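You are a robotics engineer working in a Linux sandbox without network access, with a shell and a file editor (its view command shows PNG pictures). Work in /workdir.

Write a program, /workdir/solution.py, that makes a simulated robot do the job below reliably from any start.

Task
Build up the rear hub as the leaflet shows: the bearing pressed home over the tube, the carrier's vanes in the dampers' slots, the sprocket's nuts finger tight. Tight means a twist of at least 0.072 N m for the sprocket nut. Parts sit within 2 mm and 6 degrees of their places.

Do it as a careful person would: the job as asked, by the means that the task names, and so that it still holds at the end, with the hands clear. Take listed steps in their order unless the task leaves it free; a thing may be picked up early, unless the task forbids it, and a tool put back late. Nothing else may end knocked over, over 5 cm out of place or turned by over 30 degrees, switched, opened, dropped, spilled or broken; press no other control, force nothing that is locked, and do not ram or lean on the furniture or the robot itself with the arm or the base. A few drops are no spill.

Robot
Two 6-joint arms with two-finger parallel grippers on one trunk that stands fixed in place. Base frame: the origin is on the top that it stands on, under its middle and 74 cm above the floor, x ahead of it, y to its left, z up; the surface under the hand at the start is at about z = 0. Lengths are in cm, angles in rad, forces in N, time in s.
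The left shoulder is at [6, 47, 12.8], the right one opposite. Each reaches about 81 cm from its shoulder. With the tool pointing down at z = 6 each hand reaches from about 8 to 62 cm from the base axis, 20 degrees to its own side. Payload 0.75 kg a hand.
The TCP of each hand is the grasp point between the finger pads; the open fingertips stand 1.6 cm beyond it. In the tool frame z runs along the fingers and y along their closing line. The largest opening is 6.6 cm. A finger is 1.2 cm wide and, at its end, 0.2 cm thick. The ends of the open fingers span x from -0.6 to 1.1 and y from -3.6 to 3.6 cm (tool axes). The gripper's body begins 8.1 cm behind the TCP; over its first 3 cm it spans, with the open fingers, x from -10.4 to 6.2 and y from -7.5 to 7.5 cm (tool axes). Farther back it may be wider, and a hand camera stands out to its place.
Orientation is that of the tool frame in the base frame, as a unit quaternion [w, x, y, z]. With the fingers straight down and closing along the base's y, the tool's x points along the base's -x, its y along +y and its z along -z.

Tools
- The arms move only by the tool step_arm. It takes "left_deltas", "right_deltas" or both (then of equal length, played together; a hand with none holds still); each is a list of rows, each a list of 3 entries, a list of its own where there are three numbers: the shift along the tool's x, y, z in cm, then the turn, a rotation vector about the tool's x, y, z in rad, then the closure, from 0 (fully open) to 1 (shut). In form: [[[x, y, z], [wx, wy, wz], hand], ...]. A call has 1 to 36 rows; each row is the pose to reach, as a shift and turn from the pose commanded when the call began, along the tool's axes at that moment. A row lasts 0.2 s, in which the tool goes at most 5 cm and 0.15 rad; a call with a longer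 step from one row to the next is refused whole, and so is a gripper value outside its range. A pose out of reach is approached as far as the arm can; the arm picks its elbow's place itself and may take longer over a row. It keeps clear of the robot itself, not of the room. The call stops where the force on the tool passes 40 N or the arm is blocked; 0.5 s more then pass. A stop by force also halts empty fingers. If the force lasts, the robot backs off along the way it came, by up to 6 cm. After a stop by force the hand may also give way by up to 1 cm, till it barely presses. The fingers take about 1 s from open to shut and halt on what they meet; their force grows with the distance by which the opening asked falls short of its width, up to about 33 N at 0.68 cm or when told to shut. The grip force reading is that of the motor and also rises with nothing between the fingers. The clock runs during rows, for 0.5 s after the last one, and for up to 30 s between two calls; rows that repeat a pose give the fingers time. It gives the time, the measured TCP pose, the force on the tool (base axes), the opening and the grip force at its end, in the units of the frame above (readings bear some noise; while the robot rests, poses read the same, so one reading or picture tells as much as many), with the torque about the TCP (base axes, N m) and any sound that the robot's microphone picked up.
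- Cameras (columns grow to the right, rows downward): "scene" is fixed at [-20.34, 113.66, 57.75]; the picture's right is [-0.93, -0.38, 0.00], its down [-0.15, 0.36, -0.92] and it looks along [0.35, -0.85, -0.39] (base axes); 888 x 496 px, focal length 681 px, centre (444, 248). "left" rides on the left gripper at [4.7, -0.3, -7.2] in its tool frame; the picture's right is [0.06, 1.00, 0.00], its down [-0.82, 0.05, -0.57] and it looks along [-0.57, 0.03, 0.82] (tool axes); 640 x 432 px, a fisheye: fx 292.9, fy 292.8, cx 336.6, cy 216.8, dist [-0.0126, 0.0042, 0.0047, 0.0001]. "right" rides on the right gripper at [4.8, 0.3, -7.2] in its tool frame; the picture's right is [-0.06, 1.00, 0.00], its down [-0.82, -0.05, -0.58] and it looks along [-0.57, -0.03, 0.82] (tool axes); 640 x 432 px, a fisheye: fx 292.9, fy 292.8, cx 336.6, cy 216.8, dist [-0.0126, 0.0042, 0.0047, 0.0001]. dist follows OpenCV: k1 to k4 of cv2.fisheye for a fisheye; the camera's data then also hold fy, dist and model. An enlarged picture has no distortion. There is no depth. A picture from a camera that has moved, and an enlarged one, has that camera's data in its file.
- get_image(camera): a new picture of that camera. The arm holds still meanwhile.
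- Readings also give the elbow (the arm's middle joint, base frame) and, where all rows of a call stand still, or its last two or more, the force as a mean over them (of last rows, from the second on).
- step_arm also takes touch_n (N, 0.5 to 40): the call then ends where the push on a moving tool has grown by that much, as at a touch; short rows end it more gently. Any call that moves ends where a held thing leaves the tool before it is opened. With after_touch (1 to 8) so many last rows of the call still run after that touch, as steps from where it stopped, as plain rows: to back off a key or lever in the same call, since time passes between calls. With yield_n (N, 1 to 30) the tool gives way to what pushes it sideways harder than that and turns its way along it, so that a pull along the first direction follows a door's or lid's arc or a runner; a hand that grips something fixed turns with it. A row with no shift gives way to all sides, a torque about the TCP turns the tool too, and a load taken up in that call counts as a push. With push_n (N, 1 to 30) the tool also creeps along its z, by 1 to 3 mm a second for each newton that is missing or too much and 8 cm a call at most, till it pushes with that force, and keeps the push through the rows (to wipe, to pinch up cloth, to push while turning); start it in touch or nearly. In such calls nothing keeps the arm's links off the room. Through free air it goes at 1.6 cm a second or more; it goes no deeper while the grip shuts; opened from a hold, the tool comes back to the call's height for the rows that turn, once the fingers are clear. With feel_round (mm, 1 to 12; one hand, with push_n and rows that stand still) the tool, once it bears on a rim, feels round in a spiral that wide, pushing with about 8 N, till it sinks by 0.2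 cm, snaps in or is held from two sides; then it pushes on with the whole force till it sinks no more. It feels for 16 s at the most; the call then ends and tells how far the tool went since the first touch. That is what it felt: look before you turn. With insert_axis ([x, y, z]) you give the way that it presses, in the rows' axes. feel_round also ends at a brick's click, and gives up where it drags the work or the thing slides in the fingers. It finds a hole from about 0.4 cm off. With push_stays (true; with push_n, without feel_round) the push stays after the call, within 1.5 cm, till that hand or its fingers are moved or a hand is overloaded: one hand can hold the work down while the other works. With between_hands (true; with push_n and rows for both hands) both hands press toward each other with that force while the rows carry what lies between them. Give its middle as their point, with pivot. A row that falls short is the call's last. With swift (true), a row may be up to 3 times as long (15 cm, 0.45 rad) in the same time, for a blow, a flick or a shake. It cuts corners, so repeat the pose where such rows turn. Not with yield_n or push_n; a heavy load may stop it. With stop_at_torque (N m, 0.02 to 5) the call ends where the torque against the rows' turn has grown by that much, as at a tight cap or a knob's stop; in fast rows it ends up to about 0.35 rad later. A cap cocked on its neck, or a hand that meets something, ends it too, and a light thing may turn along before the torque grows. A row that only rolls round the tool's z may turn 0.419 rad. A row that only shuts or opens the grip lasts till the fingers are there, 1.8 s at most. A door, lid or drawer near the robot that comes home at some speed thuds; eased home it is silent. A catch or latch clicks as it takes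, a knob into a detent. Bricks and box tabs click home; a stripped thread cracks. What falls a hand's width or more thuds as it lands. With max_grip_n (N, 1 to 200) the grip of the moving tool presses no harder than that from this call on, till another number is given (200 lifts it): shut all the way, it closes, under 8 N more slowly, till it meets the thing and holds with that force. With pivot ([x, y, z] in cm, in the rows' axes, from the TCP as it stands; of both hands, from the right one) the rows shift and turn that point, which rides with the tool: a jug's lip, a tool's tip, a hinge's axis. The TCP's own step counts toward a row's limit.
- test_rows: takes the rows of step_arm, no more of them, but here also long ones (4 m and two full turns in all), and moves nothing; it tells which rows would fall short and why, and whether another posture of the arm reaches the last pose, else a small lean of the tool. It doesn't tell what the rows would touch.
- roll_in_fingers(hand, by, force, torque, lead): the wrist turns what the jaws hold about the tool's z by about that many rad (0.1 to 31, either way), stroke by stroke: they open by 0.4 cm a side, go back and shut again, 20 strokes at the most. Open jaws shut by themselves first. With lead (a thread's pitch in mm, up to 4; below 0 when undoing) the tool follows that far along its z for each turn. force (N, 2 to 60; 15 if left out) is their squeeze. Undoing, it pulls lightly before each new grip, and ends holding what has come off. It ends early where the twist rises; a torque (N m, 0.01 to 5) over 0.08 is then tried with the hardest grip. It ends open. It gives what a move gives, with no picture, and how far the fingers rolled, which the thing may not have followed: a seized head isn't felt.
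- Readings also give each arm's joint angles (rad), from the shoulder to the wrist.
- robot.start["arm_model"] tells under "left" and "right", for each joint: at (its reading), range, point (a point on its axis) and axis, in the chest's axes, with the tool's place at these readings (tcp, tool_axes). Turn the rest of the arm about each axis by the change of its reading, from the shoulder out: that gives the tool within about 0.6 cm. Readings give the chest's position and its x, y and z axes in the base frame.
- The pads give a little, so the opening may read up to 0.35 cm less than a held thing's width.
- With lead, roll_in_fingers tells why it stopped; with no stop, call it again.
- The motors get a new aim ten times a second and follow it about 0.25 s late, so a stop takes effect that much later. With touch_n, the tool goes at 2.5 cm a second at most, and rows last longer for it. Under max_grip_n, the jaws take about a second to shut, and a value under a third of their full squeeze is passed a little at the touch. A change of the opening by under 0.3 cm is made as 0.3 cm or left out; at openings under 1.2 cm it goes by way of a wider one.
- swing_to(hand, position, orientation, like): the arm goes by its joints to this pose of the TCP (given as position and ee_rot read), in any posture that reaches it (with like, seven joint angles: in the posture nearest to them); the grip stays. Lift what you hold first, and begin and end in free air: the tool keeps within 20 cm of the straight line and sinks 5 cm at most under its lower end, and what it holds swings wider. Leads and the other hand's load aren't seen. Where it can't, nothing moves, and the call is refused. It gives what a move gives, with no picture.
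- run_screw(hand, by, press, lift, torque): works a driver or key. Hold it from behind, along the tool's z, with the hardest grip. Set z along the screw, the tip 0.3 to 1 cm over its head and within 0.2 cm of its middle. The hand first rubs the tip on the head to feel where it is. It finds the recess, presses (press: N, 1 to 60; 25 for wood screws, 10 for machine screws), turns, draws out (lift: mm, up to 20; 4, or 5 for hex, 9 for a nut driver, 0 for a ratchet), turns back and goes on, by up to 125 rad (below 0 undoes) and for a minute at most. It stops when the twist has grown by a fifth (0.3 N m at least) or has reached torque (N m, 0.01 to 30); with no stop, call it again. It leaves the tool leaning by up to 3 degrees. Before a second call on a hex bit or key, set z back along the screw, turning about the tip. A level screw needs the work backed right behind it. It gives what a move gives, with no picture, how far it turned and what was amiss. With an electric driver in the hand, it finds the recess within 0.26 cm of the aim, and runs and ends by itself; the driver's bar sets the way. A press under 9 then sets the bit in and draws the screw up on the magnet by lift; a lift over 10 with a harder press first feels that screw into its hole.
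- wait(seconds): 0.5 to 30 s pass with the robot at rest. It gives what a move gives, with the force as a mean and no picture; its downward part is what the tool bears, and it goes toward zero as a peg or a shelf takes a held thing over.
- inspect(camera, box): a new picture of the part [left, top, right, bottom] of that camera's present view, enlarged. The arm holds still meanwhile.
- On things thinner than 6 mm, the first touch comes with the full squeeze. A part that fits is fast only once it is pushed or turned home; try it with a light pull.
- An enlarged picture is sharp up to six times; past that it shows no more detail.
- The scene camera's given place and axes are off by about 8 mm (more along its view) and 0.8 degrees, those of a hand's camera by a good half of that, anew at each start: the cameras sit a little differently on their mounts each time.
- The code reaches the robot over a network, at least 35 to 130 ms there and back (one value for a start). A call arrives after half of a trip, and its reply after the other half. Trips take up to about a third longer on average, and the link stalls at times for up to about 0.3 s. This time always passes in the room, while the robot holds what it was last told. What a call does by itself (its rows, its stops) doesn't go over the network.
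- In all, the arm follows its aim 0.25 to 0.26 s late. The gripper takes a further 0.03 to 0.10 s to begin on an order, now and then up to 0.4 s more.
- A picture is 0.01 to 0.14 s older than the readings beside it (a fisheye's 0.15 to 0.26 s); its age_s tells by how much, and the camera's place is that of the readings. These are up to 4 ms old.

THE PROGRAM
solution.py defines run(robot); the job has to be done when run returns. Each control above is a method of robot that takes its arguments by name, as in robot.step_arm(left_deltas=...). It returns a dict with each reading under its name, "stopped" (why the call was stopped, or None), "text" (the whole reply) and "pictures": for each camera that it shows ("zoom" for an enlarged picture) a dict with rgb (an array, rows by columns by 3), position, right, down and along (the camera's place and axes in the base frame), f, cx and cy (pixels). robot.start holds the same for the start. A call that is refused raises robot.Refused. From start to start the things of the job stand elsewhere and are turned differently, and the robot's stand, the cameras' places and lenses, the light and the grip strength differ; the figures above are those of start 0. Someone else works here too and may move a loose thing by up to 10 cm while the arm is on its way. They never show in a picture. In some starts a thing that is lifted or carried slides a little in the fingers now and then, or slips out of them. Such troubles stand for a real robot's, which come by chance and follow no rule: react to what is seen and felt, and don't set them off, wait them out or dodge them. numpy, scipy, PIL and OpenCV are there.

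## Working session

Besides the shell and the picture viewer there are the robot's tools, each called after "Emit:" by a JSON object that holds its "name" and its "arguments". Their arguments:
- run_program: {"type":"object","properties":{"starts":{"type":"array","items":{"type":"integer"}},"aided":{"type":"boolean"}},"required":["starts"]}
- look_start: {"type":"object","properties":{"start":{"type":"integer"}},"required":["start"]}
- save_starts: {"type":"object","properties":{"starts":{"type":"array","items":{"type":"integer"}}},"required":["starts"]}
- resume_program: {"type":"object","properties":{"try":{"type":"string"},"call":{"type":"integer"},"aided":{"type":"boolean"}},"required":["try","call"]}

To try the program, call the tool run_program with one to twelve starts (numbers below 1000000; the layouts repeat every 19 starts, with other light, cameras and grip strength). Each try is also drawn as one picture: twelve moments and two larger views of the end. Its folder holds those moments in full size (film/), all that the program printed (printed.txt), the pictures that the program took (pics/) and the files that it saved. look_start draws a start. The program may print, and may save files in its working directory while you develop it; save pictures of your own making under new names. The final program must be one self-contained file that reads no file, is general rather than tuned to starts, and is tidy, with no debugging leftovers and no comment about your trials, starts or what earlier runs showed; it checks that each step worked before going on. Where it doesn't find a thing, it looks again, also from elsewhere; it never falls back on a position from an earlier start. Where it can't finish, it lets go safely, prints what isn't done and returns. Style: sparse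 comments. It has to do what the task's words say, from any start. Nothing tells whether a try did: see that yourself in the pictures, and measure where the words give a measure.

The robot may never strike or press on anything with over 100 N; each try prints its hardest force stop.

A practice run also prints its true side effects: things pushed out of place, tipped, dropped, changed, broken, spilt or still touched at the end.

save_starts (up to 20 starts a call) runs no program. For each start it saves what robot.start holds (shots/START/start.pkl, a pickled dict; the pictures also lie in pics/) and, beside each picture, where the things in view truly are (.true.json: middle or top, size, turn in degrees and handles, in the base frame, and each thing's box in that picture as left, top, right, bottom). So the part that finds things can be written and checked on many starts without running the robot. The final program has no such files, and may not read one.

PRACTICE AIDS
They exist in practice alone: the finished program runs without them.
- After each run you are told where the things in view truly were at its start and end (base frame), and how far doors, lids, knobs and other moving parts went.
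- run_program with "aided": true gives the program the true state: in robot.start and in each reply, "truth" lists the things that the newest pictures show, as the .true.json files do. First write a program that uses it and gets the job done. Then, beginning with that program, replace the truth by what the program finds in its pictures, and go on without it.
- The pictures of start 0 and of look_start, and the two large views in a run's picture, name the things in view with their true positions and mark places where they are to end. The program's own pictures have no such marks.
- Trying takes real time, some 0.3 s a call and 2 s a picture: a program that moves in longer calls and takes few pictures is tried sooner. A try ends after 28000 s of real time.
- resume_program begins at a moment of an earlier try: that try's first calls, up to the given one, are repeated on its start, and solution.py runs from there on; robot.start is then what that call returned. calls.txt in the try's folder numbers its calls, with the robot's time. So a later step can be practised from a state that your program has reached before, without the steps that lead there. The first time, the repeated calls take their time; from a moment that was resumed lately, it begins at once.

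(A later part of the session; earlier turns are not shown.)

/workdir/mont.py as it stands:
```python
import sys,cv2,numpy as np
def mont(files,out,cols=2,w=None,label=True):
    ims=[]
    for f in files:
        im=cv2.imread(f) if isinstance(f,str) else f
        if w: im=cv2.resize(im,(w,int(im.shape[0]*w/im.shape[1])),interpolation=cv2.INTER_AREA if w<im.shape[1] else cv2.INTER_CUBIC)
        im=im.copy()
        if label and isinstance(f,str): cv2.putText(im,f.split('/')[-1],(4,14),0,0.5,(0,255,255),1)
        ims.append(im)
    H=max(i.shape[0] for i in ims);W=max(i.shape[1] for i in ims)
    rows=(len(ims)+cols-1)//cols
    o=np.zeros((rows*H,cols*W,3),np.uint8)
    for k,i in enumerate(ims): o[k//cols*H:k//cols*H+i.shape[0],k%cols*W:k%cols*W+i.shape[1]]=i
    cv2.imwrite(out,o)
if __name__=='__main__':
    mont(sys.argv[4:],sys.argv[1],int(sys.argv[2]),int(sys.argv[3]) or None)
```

View /workdir/tmp/a.png

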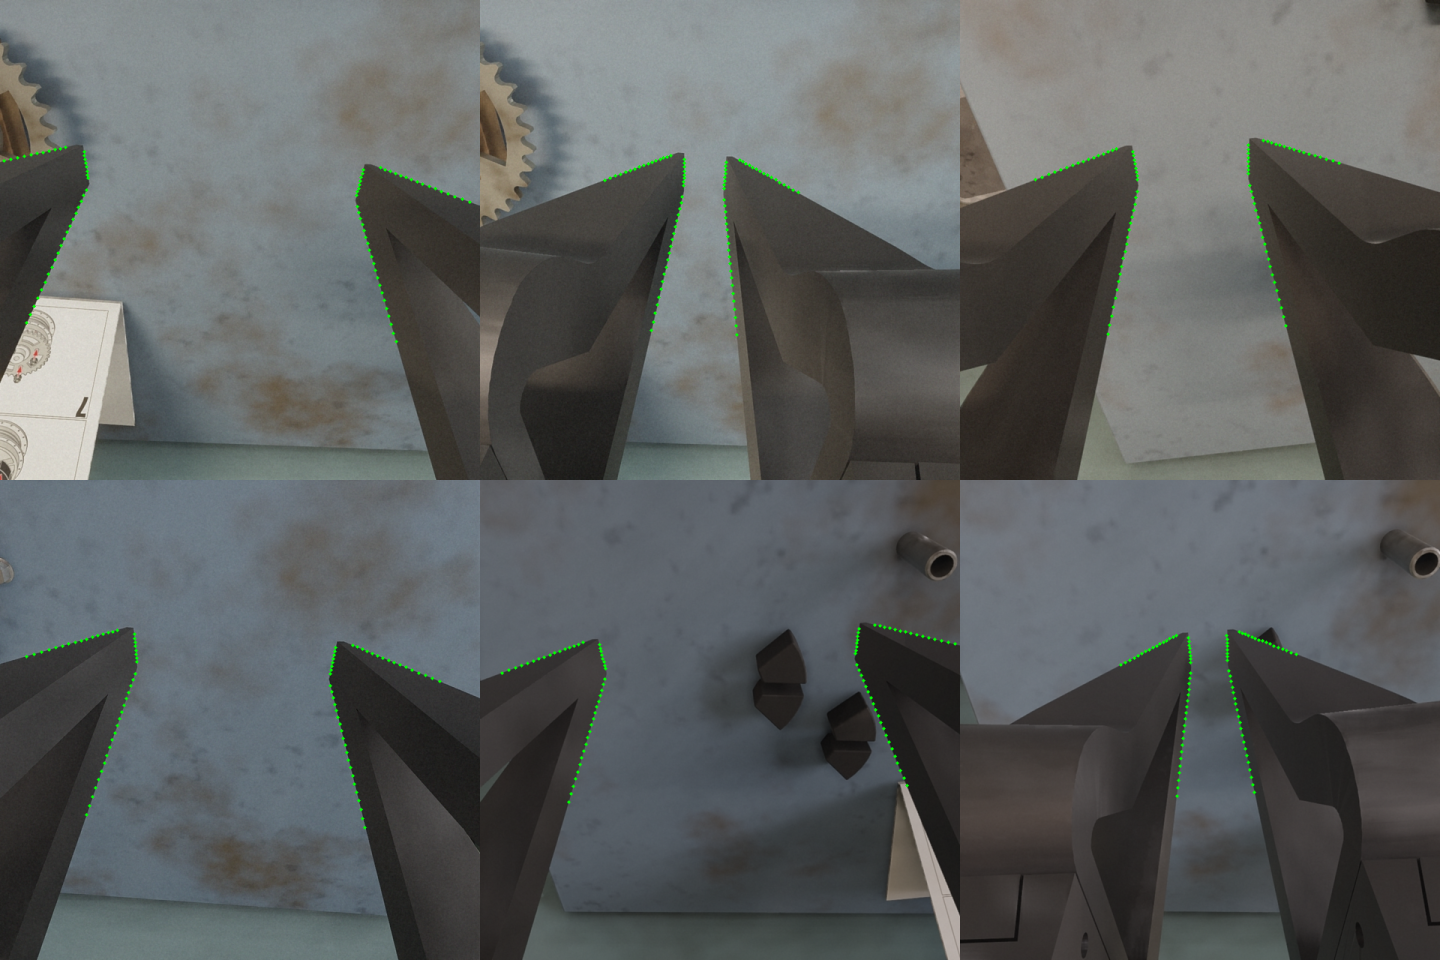

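```bash
cd /workdir && ls && cat src/a_geom.py && cat dev.py
```

```text
c1.py
c2.py
c3.py
c4.py
c5.py
dev.py
f1.py
f2.py
m1.py
m2.py
m3.py
meas.py
mont.py
pics
runs
shots
solution.py
src
start0
tmp
x1.py
xlib.py
"""Builds up a rear hub: tube, bearing, four dampers, carrier, sprocket, four nuts. Lengths in cm."""
import cv2
import numpy as np
from scipy.spatial.transform import Rotation

PI = np.pi
norm, inv = np.linalg.norm, np.linalg.inv


# ---------------------------------------------------------------- geometry

def rot(vector):
    return cv2.Rodrigues(np.array(vector, float))[0]


def rotvec(R):
    return Rotation.from_matrix(R[:3, :3]).as_rotvec()


def frame(p=(0, 0, 0), R=None):
    T = np.eye(4)
    T[:3, 3] = p
    if R is not None:
        T[:3, :3] = R
    return T


def upright(x=0.0, y=0.0, z=0.0, yaw=0.0):
    return frame((x, y, z), rot((0, 0, yaw)))


def nudge(d):
    return frame(d[3:], rot(d[:3]))


def offset(A, B):
    """Turn and shift that take frame A to frame B, in A's axes."""
    D = inv(A) @ B
    return np.r_[rotvec(D), D[:3, 3]]


def put(T, points):
    return np.asarray(points, float) @ T[:3, :3].T + T[:3, 3]


def wrap(angle, period=2 * PI):
    return (angle + period / 2) % period - period / 2


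def heading(T):
    return np.arctan2(T[1, 0], T[0, 0])


def tilt(T):
    return np.arccos(min(1.0, T[2, 2]))


def levelled(T, z=None):
    return upright(T[0, 3], T[1, 3], T[2, 3] if z is None else z, heading(T))


def apart(A, B):
    return norm(A[:2, 3] - B[:2, 3])


def polar(r, angle):
    return np.array([r * np.cos(angle), r * np.sin(angle)])


# ---------------------------------------------------------------- shapes of the parts

def arc(r, z, n, centre=(0, 0), span=PI):
    a = ((np.arange(n) + 0.5) / n * 2 - 1) * span
    return np.c_[centre[0] + r * np.cos(a), centre[1] + r * np.sin(a), 0 * a + z, -np.sin(a), np.cos(a), 0 * a]


def line(a, b, n):
    a, b = np.array(a, float), np.array(b, float)
    along = a + ((np.arange(n) + 0.5) / n)[:, None] * (b - a)
    return np.c_[along, np.tile((b - a) / norm(b - a), (n, 1))]


def around(edges, n, first=0.0):
    E = np.vstack(edges)
    turns = [rot((0, 0, first + 2 * PI * i / n)) for i in range(n)]
    return [np.c_[E[:, :3] @ R.T, E[:, 3:] @ R.T] for R in turns]


class Shape:
    """Edge samples (place, tangent), upright cylinders seen by their outline, and a height map."""
    CELL = 0.04

    def __init__(self, name, fold, radius, height, edges, relief, posts=()):
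        self.name, self.fold, self.radius, self.height = name, fold, radius, height
        self.edges, self.posts = np.vstack(edges), posts
        self.half = int(radius / self.CELL) + 6
        x, y = np.meshgrid(*[np.arange(-self.half, self.half + 1) * self.CELL] * 2, indexing='ij')
        self.relief = cv2.erode(relief(x, y, np.hypot(x, y)).astype(np.float32), np.ones((3, 3), np.uint8))

    def samples(self, eye):
        edges = [self.edges]
        for centre, r, z0, z1, n in self.posts:
            d = eye[:2] - centre
            if norm(d) > 1.5 * r:
                for side in (-1, 1):
                    xy = centre + polar(r, np.arctan2(d[1], d[0]) + side * np.arccos(r / norm(d)))
                    edges.append(line((*xy, z0), (*xy, z1), n))
        return np.vstack(edges)

    def hides(self, points, eye):
        ray = eye - points
        ray /= norm(ray, axis=1)[:, None]
        rise = np.maximum(ray[:, 2], 0.2)
        first = np.maximum(0.12, -points[:, 2] / rise)
        last = np.maximum(first, (self.height - points[:, 2]) / rise)
        t = first[:, None] + (last - first)[:, None] * np.linspace(0, 1, 28) ** 1.5
        Q = points[:, None] + ray[:, None] * t[..., None]
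        i = np.clip(np.rint(Q[..., :2] / self.CELL).astype(int) + self.half, 0, 2 * self.half)
        top = self.relief[i[..., 0], i[..., 1]]
        return ((top > 0) & (Q[..., 2] < top - 0.07)).any(1)


BOSS_TOP, SEAT, RIM, POCKET = 7.05, 5.85, 6.0, 4.6
PLATE, STEP, STUD_TOP, BOLT_CIRCLE = 2.3, 3.1, 4.4, 4.5
STUDS = [polar(BOLT_CIRCLE, PI / 4 + k * PI / 2) for k in range(4)]
DAMPER_AXIS = 3.85
DAMPER_BLOCK = np.array([(-1.36, 0.5), (1.87, 0.5), (1.6, 1.82), (1.03, 3.0), (0.42, 3.8), (-1.83, 1.56)])


def off_stud(x, y):
    return np.hypot(abs(x) - STUDS[0][0], abs(y) - STUDS[0][1])


def make_hub():
    edges = [arc(6.4, RIM, 72), arc(5.79, RIM, 72), arc(2.4, BOSS_TOP, 40), arc(1.95, BOSS_TOP, 36),
             arc(0.945, 5.7, 24), arc(1.1, SEAT, 16), arc(1.88, SEAT, 20), arc(7.2, 4.41, 72), arc(5.79, POCKET, 40)]
    edges += around([line((2.6, s, 5.94), (5.6, s, 5.94), 8) for s in (-0.245, 0.245)], 4, PI / 4)
    edges += around([arc(0.16, 4.41, 4, (6.82, 0))], 20)

    def relief(x, y, r):
        rib = np.minimum(abs(x - y), abs(x + y)) < 0.35
        return np.select([r < 0.95, r < 1.9, r < 2.4, (r < 5.8) & rib, r < 5.8, r < 6.4, r < 7.2],
                         [1, SEAT, BOSS_TOP, 5.95, POCKET, RIM, 4.4], 0)
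    return Shape('hub', 4, 7.2, BOSS_TOP, edges, relief)


def make_tube():
    edges = [arc(0.595, 4.8, 24), arc(0.725, 4.8, 16), arc(0.825, 4.7, 24), arc(0.825, 0.1, 20)]
    return Shape('tube', 0, 0.825, 4.8, edges, lambda x, y, r: ((r > 0.6) & (r < 0.825)) * 4.72,
                 [(np.zeros(2), 0.825, 0.2, 4.6, 16)])


def make_bearing():
    edges = [arc(1.545, 1.2, 48), arc(0.888, 1.2, 36), arc(1.84, 1.11, 36), arc(1.84, 0.06, 36), arc(0.595, 1.11, 20)]
    return Shape('bearing', 0, 1.85, 1.2, edges, lambda x, y, r: ((r > 0.6) & (r < 1.85)) * 1.15,
                 [(np.zeros(2), 1.84, 0.15, 1.05, 4)])


def make_damper():
    edges = []
    sides = list(zip(DAMPER_BLOCK, np.roll(DAMPER_BLOCK, -1, 0)))
    for flip in ((1, 1), (1, -1)):
        for a, b in sides:
            trim = 0.15 * (b - a) / norm(b - a)
            edges += [line((*(a + trim) * flip, z), (*(b - trim) * flip, z), int(norm(b - a) * 3.5) + 1)
                      for z in (0.06, 2.33)]

    def relief(x, y, r):
        block = np.all([(b[0] - a[0]) * (abs(y) - a[1]) > (b[1] - a[1]) * (x - a[0]) for a, b in sides], 0)
        return np.select([block, (abs(y) < 0.6) & (x > -1.05) & (x < 1.5)], [2.35, 0.4], 0)
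    return Shape('damper', 1, 3.9, 2.4, edges, relief)


def make_carrier():
    edges = [arc(6.4, PLATE - 0.1, 90), arc(6.4, 0.63, 72), arc(2.71, STEP, 32), arc(2.85, PLATE + 0.02, 32),
             arc(1.7, 4.6, 32), arc(1.8, STEP, 24), arc(0.63, 4.6, 24)]
    edges += [arc(r, z, 12, c) for c in STUDS for r, z in ((0.29, STUD_TOP), (0.39, PLATE))]
    posts = [(c, 0.39, PLATE + 0.1, STUD_TOP - 0.15, 9) for c in STUDS] + [(np.zeros(2), 1.8, STEP, 4.5, 5)]

    def relief(x, y, r):
        return np.select([r < 0.63, r < 1.8, r < 2.85, off_stud(x, y) < 0.39, r < 6.4],
                         [2, 4.55, STEP - 0.05, STUD_TOP - 0.05, PLATE - 0.05], 0)
    return Shape('carrier', 4, 6.4, 4.6, edges, relief, posts)


def make_sprocket():
    edges, w = [], 0.417
    for z, n in ((0.6, 2), (0.0, 1)):
        window = [arc(4.03, z, 4 * n, span=w), arc(5.98, z, 6 * n, span=w)]
        window += [line((*polar(4.1, s), z), (*polar(5.9, s), z), 3 * n) for s in (-w, w)]
        edges += [arc(2.895, z, 24 * n)] + around(window, 4) + [arc(0.455, z, 6 * n, c) for c in STUDS]
    edges += around([line((7.21, 0.29 * s, 0.6), (7.55, 0.11 * s, 0.6), 1) for s in (-1, 1)], 36)
    edges += around([line((6.905, -0.05, 0.6), (6.905, 0.05, 0.6), 1)], 36, PI / 36)

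    def relief(x, y, r):
        a = np.arctan2(y, x)
        window = (abs(wrap(a, PI / 2)) < w) & (r > 4.03) & (r < 5.98)
        rim = 6.9 + 0.7 * np.clip(1.15 - abs(wrap(a, PI / 18)) / 0.062, 0, 1)
        return ((r > 2.9) & (r < rim) & ~window & (off_stud(x, y) > 0.455)) * 0.6
    return Shape('sprocket', 4, 7.6, 0.6, edges, relief)


def make_nut():
    edges = [arc(0.428, 1.05, 30), arc(0.845, 0.1, 30)]
    edges += around([line((0.65, -0.32, 1.05), (0.65, 0.32, 1.05), 6), line((0.65, 0.375, 0.35), (0.65, 0.375, 1), 3)], 6)

    def relief(x, y, r):
        return np.select([r < 0.43, r * np.cos(wrap(np.arctan2(y, x), PI / 3)) < 0.65, r < 0.85], [0, 1.05, 0.1], 0)
    return Shape('nut', 6, 0.85, 1.05, edges, relief)


HUB, TUBE, BEARING, DAMPER = make_hub(), make_tube(), make_bearing(), make_damper()
CARRIER, SPROCKET, NUT = make_carrier(), make_sprocket(), make_nut()
import os
os.environ.setdefault('OMP_NUM_THREADS','1'); os.environ.setdefault('OPENBLAS_NUM_THREADS','1')
import glob, json, pickle
for _f in sorted(glob.glob('/workdir/src/[a-y]_*.py')): exec(compile(open(_f).read(),_f,'exec'))
from mont import mont
np.set_printoptions(suppress=True,linewidth=170,precision=3)
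def loadpic(f):
    d=json.load(open(f.replace('.png','.json'))); d['rgb']=cv2.imread(f)[:,:,::-1].copy(); return d
def loadlog(d):
    L=pickle.load(open(d+'/log.pkl','rb')); fs=sorted(f for f in glob.glob(d+'/pics/*.png') if not os.path.basename(f).startswith('000')); k=0; last={}; out=[]
    for n,kw,r in L:
        if 'left_position' in r: last=r
        if n in('inspect','get_image'): out.append((fs[k],kw,r,last)); k+=1
    return L,out
def overlay(v,items,col=(0,255,0)):
    im=v.rgb[:,:,::-1].copy()
    for sh,C in items:
        for u in v.outline(sh,C,[o for o in items if o[1] is not C])[1]: cv2.circle(im,(int(round(u[0])),int(round(u[1]))),1,col,-1)
    return im
def tool_of(r,h):
    q=r[h+'_ee_rot']; return frame(r[h+'_position'],Rotation.from_quat([q[1],q[2],q[3],q[0]]).as_matrix())
```

```bash
cd /workdir && cat src/b_view.py src/c_kin.py xlib.py x1.py
```

```text
# ---------------------------------------------------------------- pictures

class View:
    """One picture. Poses in it are in the camera's frame; `told` is where the camera is said to be."""

    def __init__(self, picture):
        self.rgb = picture['rgb']
        self.size = np.array(self.rgb.shape[1::-1])
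        self.f = np.array([picture['f'], picture.get('fy', picture['f'])])
        self.centre = np.array([picture['cx'], picture['cy']]) - 0.5
        self.dist = picture['dist'] if picture.get('model') == 'fisheye' else None
        U, _, V = np.linalg.svd(np.array([picture['right'], picture['down'], picture['along']]).T)
        self.told = self.pose = frame(picture['position'], U @ V)
        tone = np.sqrt(self.rgb.astype(np.float32))
        self.tone = cv2.GaussianBlur(tone * float(180 / max(np.percentile(tone[::8, ::8], 75), 6)), (0, 0), 0.9)
        self.free = np.ones(self.rgb.shape[:2], np.uint8)
        if self.dist is not None:
            v, u = np.indices(self.free.shape)
            self.free[np.hypot(u - self.centre[0], v - self.centre[1]) > 1.06 * self.f[0]] = 0

    def pixels(self, P):
        if self.dist is None:
            return P[..., :2] / np.maximum(P[..., 2:], 0.1) * self.f + self.centre
        r = norm(P[..., :2], axis=-1, keepdims=True) + 1e-9
        theta = np.minimum(np.arctan2(r, P[..., 2:]), 1.5)
        return P[..., :2] / r * theta * np.polyval([*self.dist[::-1], 1], theta ** 2) * self.f + self.centre

    def rays(self, uv):
        xy = (np.asarray(uv, float) - self.centre) / self.f
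        if self.dist is not None:
            r = theta = norm(xy, axis=-1, keepdims=True) + 1e-9
            for _ in range(4):
                theta = r / np.polyval([*self.dist[::-1], 1], theta ** 2)
            return np.concatenate([xy / r * np.sin(theta), np.cos(theta)], -1)
        return np.concatenate([xy, np.ones_like(xy[..., :1])], -1)

    def shows(self, uv):
        i = np.clip(np.rint(uv).astype(int), 0, self.size - 1)
        return (uv > 3).all(-1) & (uv < self.size - 4).all(-1) & (self.free[i[..., 1], i[..., 0]] > 0)

    def block(self, points, margin=3):
        uv = np.clip(self.pixels(points), -3000, 3000).astype(np.int32)
        hull = cv2.convexHull(uv)
        cv2.fillConvexPoly(self.free, hull, 0)
        cv2.polylines(self.free, [hull], True, 0, 2 * margin)

    def outline(self, shape, C, others=()):
        """The visible edge samples of a shape at C: places on the shape, pixels, unit normals."""
        eye = inv(C)[:3, 3]
        E = shape.samples(eye)
        uv = self.pixels(put(C, E[:, :3]))
        keep = self.shows(uv)
        E, uv = E[keep], uv[keep]
        keep = ~shape.hides(E[:, :3], eye)
        for other, D in others:
            keep &= ~other.hides(put(inv(D) @ C, E[:, :3]), inv(D)[:3, 3])
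        E, uv = E[keep], uv[keep]
        t = self.pixels(put(C, E[:, :3] + 0.01 * E[:, 3:])) - uv
        t /= norm(t, axis=1)[:, None] + 1e-12
        return E[:, :3], uv, t[:, ::-1] * (-1, 1)

    def edges(self, uv, normal, reach):
        """For each sample, how far along its normal the likeliest edge lies, and how strong it is."""
        k = np.arange(-int(2 * reach + 2), int(2 * reach + 2) + 1.0)
        profile = 0
        for side in (-1.5, 0, 1.5):
            q = uv[:, None] + normal[:, None] * k[:, None] + side * normal[:, None, ::-1] * (1, -1)
            profile = profile + cv2.remap(self.tone, q.astype(np.float32), None, cv2.INTER_LINEAR,
                                          borderMode=cv2.BORDER_REPLICATE) / 3
        g = norm(profile[:, 2:] - profile[:, :-2], axis=2)
        a, b, c, k = g[:, :-2], g[:, 1:-1], g[:, 2:], k[2:-2]
        merit = np.minimum(b, 25) ** 0.7 * ((b > a) & (b >= c)) * np.exp(-0.5 * (k / reach) ** 2)
        i, j = np.arange(len(g)), merit.argmax(1)
        a, b, c = a[i, j], b[i, j], c[i, j]
        shift = k[j] + np.clip(0.5 * (a - c) / np.minimum(a - 2 * b + c, -1e-6), -1, 1)
        return shift, np.clip((b - 3) / 9, 0, 1) * (merit[i, j] > 0)

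    def slopes(self, C, P, uv, normal):
        """How the samples move along their normals with a turn and shift of the shape."""
        g = np.stack([((self.pixels(put(C, P + 0.01 * e)) - uv) * normal).sum(1) / 0.01 for e in np.eye(3)], 1)
        return np.c_[np.cross(P, g), g]

    def fit(self, shape, C, expected, sigma, others=(), reaches=(7, 5, 3, 2, 1.5)):
        """Settles the shape's edges on the picture's, with `expected` +- `sigma` as what is known before."""
        prior = np.diag(1 / np.square(sigma))
        for reach in reaches:
            P, uv, normal = self.outline(shape, C, others)
            if len(P) < 12:
                return Match(C, 0.0, 0, prior * 0)
            shift, strength = self.edges(uv, normal, reach)
            J, step, known = self.slopes(C, P, uv, normal), np.zeros(6), offset(C, expected)
            for scale in (1.0, 0.6, 0.35, 0.3):
                w = strength / (1 + ((shift - J @ step) / (scale * reach)) ** 2)
                w = w / (0.25 + 0.004 * len(P))
                info = J.T @ (J * w[:, None])
                step = np.linalg.solve(info + prior, J.T @ (w * shift) + prior @ known)
            C = C @ nudge(step)
        agree = strength * np.exp(-0.5 * ((shift - J @ step) / 0.9) ** 2)
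        return Match(C, float(agree.mean()), len(P), info)

    def seek(self, shape, C, spread, turns=(0.0,), others=(), count=2):
        """The likeliest poses within `spread` of C, found by sliding the outline over the picture."""
        middle = put(C, (0, 0, shape.height))
        px = norm(self.pixels(middle + (0.1, 0, 0)) - self.pixels(middle)) * 10
        cell = max(1.0, px * min(0.17, shape.radius / 9), px * spread / 40)
        n = int(np.ceil(spread * px / cell))
        maps, found = self.edge_maps(cell), []
        maps = np.pad(maps, ((0, 0), (n, n + 2), (n, n + 2)))
        for turn in turns:
            D = C @ upright(yaw=turn)
            _, uv, normal = self.outline(shape, D, others)
            if len(uv) < 12:
                continue
            kinds = np.rint(np.arctan2(normal[:, 1], normal[:, 0]) / PI * 8).astype(int) % 8
            votes = np.zeros((2 * n + 1, 2 * n + 1), np.float32)
            for (u, v), kind in zip(np.rint((uv + 0.5) / cell - 0.5).astype(int), kinds):
                votes += maps[kind, v:v + 2 * n + 1, u:u + 2 * n + 1]
            for _ in range(count):
                v, u = np.unravel_index(votes.argmax(), votes.shape)
                ray = self.rays(self.pixels(middle) + (np.array([u, v]) - n) * cell)
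                there = ray * (middle @ C[:3, 2]) / min(ray @ C[:3, 2], -0.05)
                found.append((votes[v, u] / len(uv), frame(there - middle) @ D))
                cv2.circle(votes, (int(u), int(v)), 3, -1e6, -1)
        found.sort(key=lambda entry: -entry[0])
        return [D for _, D in found[:count]]

    def edge_maps(self, cell):
        small = cv2.resize(self.tone, None, fx=1 / cell, fy=1 / cell, interpolation=cv2.INTER_AREA)
        free = cv2.resize(self.free, small.shape[1::-1], interpolation=cv2.INTER_NEAREST)
        gx, gy = cv2.Sobel(small, -1, 1, 0) / 8, cv2.Sobel(small, -1, 0, 1) / 8
        maps = np.array([norm(gx * float(np.cos(a)) + gy * float(np.sin(a)), axis=2) for a in np.arange(8) * PI / 8])
        top = maps.max(0)
        maps = (maps / (top + 1e-6)) ** 4 * top / (top + 5) * free
        maps -= 0.7 * maps.mean(0)
        return np.array([cv2.GaussianBlur(m, (0, 0), 0.7) for m in maps])


class Match:
    def __init__(self, pose, score, samples, info):
        self.pose, self.score, self.samples, self.info = pose, score, samples, info


# ---------------------------------------------------------------- the arms' kinematics

DOWN = np.diag([-1.0, 1.0, -1.0])


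def about_y(a):
    c, s = np.cos(a), np.sin(a)
    return np.array([[c, 0, s], [0, 1, 0], [-s, 0, c]])


def about_z(a):
    c, s = np.cos(a), np.sin(a)
    return np.array([[c, -s, 0], [s, c, 0], [0, 0, 1]])


def hand_at(p, yaw, lean=0.0):
    """Fingers down at p, the camera looking towards `yaw`, the fingers leaning that way by `lean`."""
    return frame(p, about_z(yaw) @ about_y(-lean) @ DOWN)


def facing(T):
    return np.arctan2(-T[0, 1], T[1, 1])


class Linkage:
    """Joints: waist, upper arm from upright, elbow, forearm roll, wrist bend, wrist roll."""
    LOW = np.array([-2.9, -1.2, 0.4, -1.5, 0.25, -2.9])
    HIGH = np.array([2.9, 1.35, 2.85, 1.5, 2.13, 2.9])

    def __init__(self, model, chest):
        points = np.array(model['point'])
        self.shoulder = points[1] + chest
        self.upper, self.fore = norm(points[3] - points[1]), norm(points[5] - points[3])
        self.hand = norm(model['tcp'] - points[5])

    def tool(self, q):
        waist = about_z(q[0])
        fore = waist @ about_y(q[1] + q[2])
        R = fore @ about_z(q[3]) @ about_y(q[4]) @ about_z(q[5])
        p = self.upper * (waist @ about_y(q[1]))[:, 2] + self.fore * fore[:, 2] + self.hand * R[:, 2]
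        return frame(self.shoulder + p, R)

    def joints(self, T):
        w = T[:3, 3] - self.hand * T[:3, 2] - self.shoulder
        a, b = self.upper, self.fore
        elbow = np.arccos(np.clip((w @ w - a * a - b * b) / (2 * a * b), -1, 1))
        waist = np.arctan2(w[1], w[0])
        upper = np.arctan2(norm(w[:2]), w[2]) - np.arctan2(b * np.sin(elbow), a + b * np.cos(elbow))
        R = (about_z(waist) @ about_y(upper + elbow)).T @ T[:3, :3]
        return np.array([waist, upper, elbow, np.arctan2(R[1, 2], R[0, 2]), np.arccos(np.clip(R[2, 2], -1, 1)),
                         np.arctan2(R[2, 1], -R[2, 0])])

    def reaches(self, T):
        q = self.joints(T)
        return bool(((q > self.LOW) & (q < self.HIGH)).all())
import numpy as np, pickle, time
from scipy.spatial.transform import Rotation as Rot
DOWN=np.diag([-1.,1,-1])
def rv(v): return Rot.from_rotvec(v).as_matrix()
def vr(R): return Rot.from_matrix(R).as_rotvec()
def Rz(a): return rv([0,0,a])
def down(yaw,lean=0): return Rz(yaw)@rv([0,-lean,0])@DOWN
class X:
    def __init__(s,robot):
        s.r=robot; s.last=robot.start; s.log=[('start',{},s.strip(robot.start))]; s.grip={'left':0.,'right':0.}
        s.truth=robot.start.get('truth'); s.npic=0
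    def strip(s,r):
        o={k:v for k,v in r.items() if k!='pictures'}
        o['pictures']={c:{k:v for k,v in p.items() if k!='rgb'} for c,p in r.get('pictures',{}).items()}
        return o
    def call(s,name,**kw):
        t=time.time()
        r=getattr(s.r,name)(**kw)
        if 'left_position' in r or 'right_position' in r: s.last={**s.last,**r}
        if r.get('truth'): s.truth=r['truth']
        o=s.strip(r); o['real']=time.time()-t
        s.log.append((name,kw,o))
        return r
    def save(s): pickle.dump(s.log,open('log.pkl','wb'))
    def pose(s,h):
        q=s.last[h+'_ee_rot']
        return np.array(s.last[h+'_position'],float),Rot.from_quat([q[1],q[2],q[3],q[0]]).as_matrix()
    def move(s,h,p,R=None,step=3.,grip=None,hold=0,**kw):
        p0,R0=s.pose(h)
        if R is None: R=R0
        if grip is not None: s.grip[h]=grip
        d=R0.T@(np.array(p)-p0); w=vr(R0.T@R)
        n=int(max(1,np.ceil(np.linalg.norm(d)/step),np.ceil(np.linalg.norm(w)/0.14)))
        rows=[[list(d*k/n),list(w*k/n),s.grip[h]] for k in range(1,n+1)]
        rows+=[rows[-1]]*hold
        return s.call('step_arm',**{h+'_deltas':rows},**kw)
    def rel(s,h,rows,**kw):
        rows=[[list(map(float,r[0])),list(map(float,r[1])),s.grip[h] if len(r)<3 else r[2]] for r in rows]
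        s.grip[h]=rows[-1][2]
        return s.call('step_arm',**{h+'_deltas':rows},**kw)
    def things(s,name):
        t=s.truth['things'] if isinstance(s.truth,dict) else s.truth
        return [x for x in t if name in x['name']]
    def look(s,h,target,yaw,lean,dist,off=0.3,half=(100,)):
        R=down(yaw,lean)
        along=R@np.array([-0.57,0,0.82]); dn=R@np.array([-0.82,0,-0.57])
        ray=along*np.cos(off)-dn*np.sin(off)
        p=np.array(target)-ray*dist-R@np.array([4.7,0,-7.2])
        p0,R0=s.pose(h)
        if np.linalg.norm((p-p0)[:2])>6 and min(p[2],p0[2])<14:
            s.move(h,[p0[0],p0[1],max(p0[2],14)]); s.move(h,[p[0],p[1],max(p[2],14)],R)
        s.move(h,p,R); s.move(h,p,R)
        v=217-293*off
        for k in half: s.call('inspect',camera=h,box=[336-k,max(0,int(v-k)),336+k,int(v+k)])
def run(robot):
    x=X(robot)
    x.move('left',[22,45,26],down(0))
    h='right'
    for p,yaw in (([25,0,14],1.2),([32,-20,10],0.3)):
        x.move(h,p,down(yaw)); 
        x.log.append(('mark',{},{'pictures':{}}))
        Z=[0,0,0]
        for ax in range(3):
            for sg in [1]*8+[-1]*10:
                d=np.zeros(3); d[ax]=.1*sg
                x.rel(h,[[d,Z]])
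        for k in range(3): x.call('wait',seconds=2)
        for k in range(3): x.rel(h,[[Z,Z]])
        for amp in (0.6,1.0):
          for k in range(3):
            x.rel(h,[[np.random.uniform(-1,1,3),Z],[Z,Z]][:1]); d=-np.array(x.log[-1][1][h+'_deltas'][-1][0])
            x.rel(h,[[d,Z]])
            rows=[[np.array([1,1,-.5])*a*amp*(-1)**i,Z] for i,a in enumerate([1,1,.8,.8,.6,.6,.4,.4,.2,.2,0])]
            x.rel(h,rows)
    x.save()
```

View /workdir/start0/pics/000_scene.png

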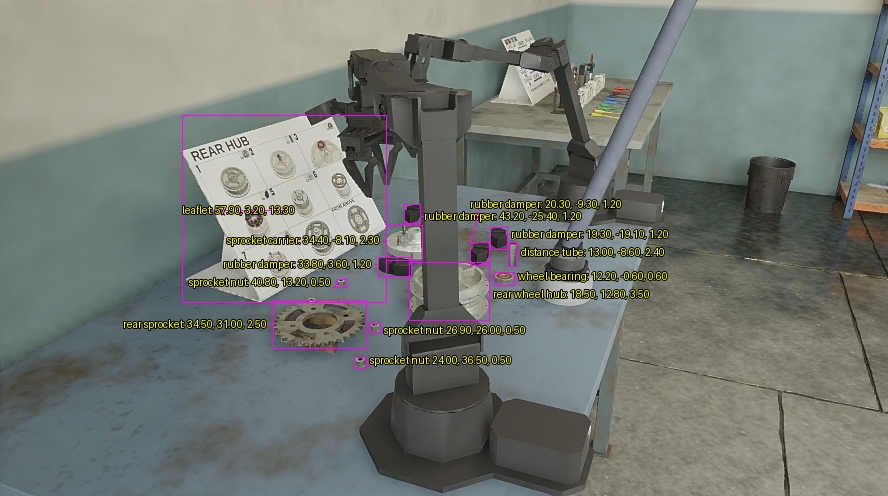

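View /workdir/start0/pics/000_right.png

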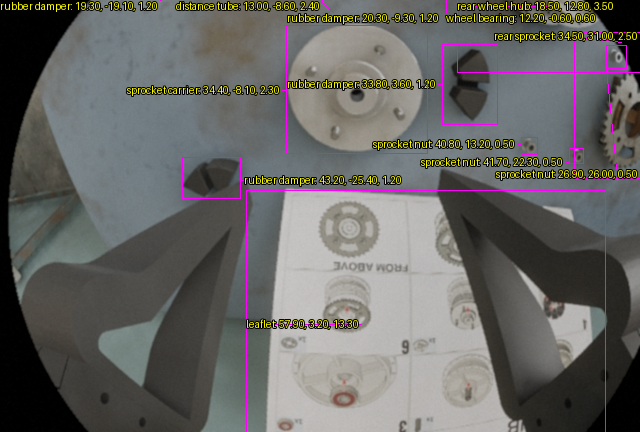

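```bash
cd /workdir && ls runs shots/0 shots/0/pics tmp | head -120; python3 - <<'E'
import json,glob
for s in range(19):
    th={}
    for f in glob.glob(f'shots/{s}/pics/*.true.json')+glob.glob(f'shots/{s}/*.true.json'):
        d=json.load(open(f))
        L=d['things'] if isinstance(d,dict) else d
        for t in L: th[t['name']]=t
    print(s,'; '.join(f"{k}:{v['centre'][0]:.0f},{v['centre'][1]:.0f}" for k,v in sorted(th.items())))
E
```

```text
runs:
002_start4
003_start4
004_start1
005_start1
006_start12
006_start17
006_start6
007_start6

shots/0:
pics
start.pkl

shots/0/pics:
000_left.json
000_left.png
000_left.true.json
000_right.json
000_right.png
000_right.true.json
000_scene.json
000_scene.png
000_scene.true.json

tmp:
a.png
cal.pkl
scenes0.png
scenes12.png
scenes18.png
scenes6.png
0 distance tube:13,-9; leaflet:58,3; rear sprocket:34,31; rear wheel hub:18,13; rubber damper:19,-19; sprocket carrier:34,-8; sprocket nut:42,22; wheel bearing:12,-1
1 distance tube:16,2; leaflet:52,8; rear sprocket:30,26; rear wheel hub:29,9; rubber damper:36,-29; sprocket carrier:28,-13; sprocket nut:20,37; wheel bearing:20,-34
2 distance tube:40,-22; leaflet:62,4; rear sprocket:34,21; rear wheel hub:31,-8; rubber damper:44,-15; sprocket carrier:50,-38; sprocket nut:8,25; wheel bearing:14,10
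3 distance tube:19,-40; leaflet:58,-13; rear sprocket:34,11; rear wheel hub:38,-7; rubber damper:43,-42; sprocket carrier:32,-26; sprocket nut:36,24; wheel bearing:20,7
4 distance tube:8,10; leaflet:67,12; rear sprocket:40,26; rear wheel hub:43,2; rubber damper:26,-31; sprocket carrier:43,-20; sprocket nut:40,18; wheel bearing:29,11
5 distance tube:22,-24; leaflet:66,8; rear sprocket:40,26; rear wheel hub:42,8; rubber damper:49,-16; sprocket carrier:34,-12; sprocket nut:29,39; wheel bearing:27,16
6 distance tube:20,-8; leaflet:60,14; rear sprocket:34,26; rear wheel hub:28,6; rubber damper:8,-12; sprocket carrier:40,-12; sprocket nut:11,20; wheel bearing:44,-35
7 distance tube:7,12; leaflet:57,19; rear sprocket:34,31; rear wheel hub:32,12; rubber damper:18,-37; sprocket carrier:32,-10; sprocket nut:11,28; wheel bearing:7,7
8 distance tube:21,2; leaflet:66,-6; rear sprocket:40,16; rear wheel hub:33,-6; rubber damper:39,-40; sprocket carrier:45,-25; sprocket nut:32,27; wheel bearing:13,0
9 distance tube:23,-25; leaflet:63,-6; rear sprocket:40,16; rear wheel hub:30,-5; rubber damper:25,-45; sprocket carrier:35,-26; sprocket nut:49,6; wheel bearing:42,-41
10 distance tube:35,-44; leaflet:65,-16; rear sprocket:40,16; rear wheel hub:14,13; rubber damper:21,-26; sprocket carrier:39,-24; sprocket nut:23,25; wheel bearing:37,-36
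11 distance tube:38,-43; leaflet:66,-2; rear sprocket:40,16; rear wheel hub:30,-5; rubber damper:22,-41; sprocket carrier:44,-24; sprocket nut:28,32; wheel bearing:39,-38
12 distance tube:31,-33; leaflet:58,-6; rear sprocket:34,21; rear wheel hub:33,4; rubber damper:40,-41; sprocket carrier:32,-16; sprocket nut:22,6; wheel bearing:20,0
13 distance tube:6,-8; leaflet:67,7; rear sprocket:40,26; rear wheel hub:19,-0; rubber damper:24,-30; sprocket carrier:44,-3; sprocket nut:26,33; wheel bearing:22,-14
14 distance tube:17,-21; leaflet:54,-6; rear sprocket:34,11; rear wheel hub:26,-8; rubber damper:38,-60; sprocket carrier:34,-26; sprocket nut:40,-3; wheel bearing:6,-27
15 distance tube:26,10; leaflet:67,6; rear sprocket:40,21; rear wheel hub:34,0; rubber damper:38,-41; sprocket carrier:40,-18; sprocket nut:47,2; wheel bearing:48,-6
16 distance tube:46,17; leaflet:65,9; rear sprocket:40,31; rear wheel hub:32,10; rubber damper:60,-26; sprocket carrier:43,-8; sprocket nut:9,29; wheel bearing:15,-8
17 distance tube:18,19; leaflet:62,-2; rear sprocket:40,26; rear wheel hub:27,7; rubber damper:22,-24; sprocket carrier:41,-18; sprocket nut:26,23; wheel bearing:23,-9
18 distance tube:33,-47; leaflet:66,-8; rear sprocket:40,16; rear wheel hub:40,-3; rubber damper:25,-37; sprocket carrier:42,-20; sprocket nut:27,-3; wheel bearing:43,-53
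```

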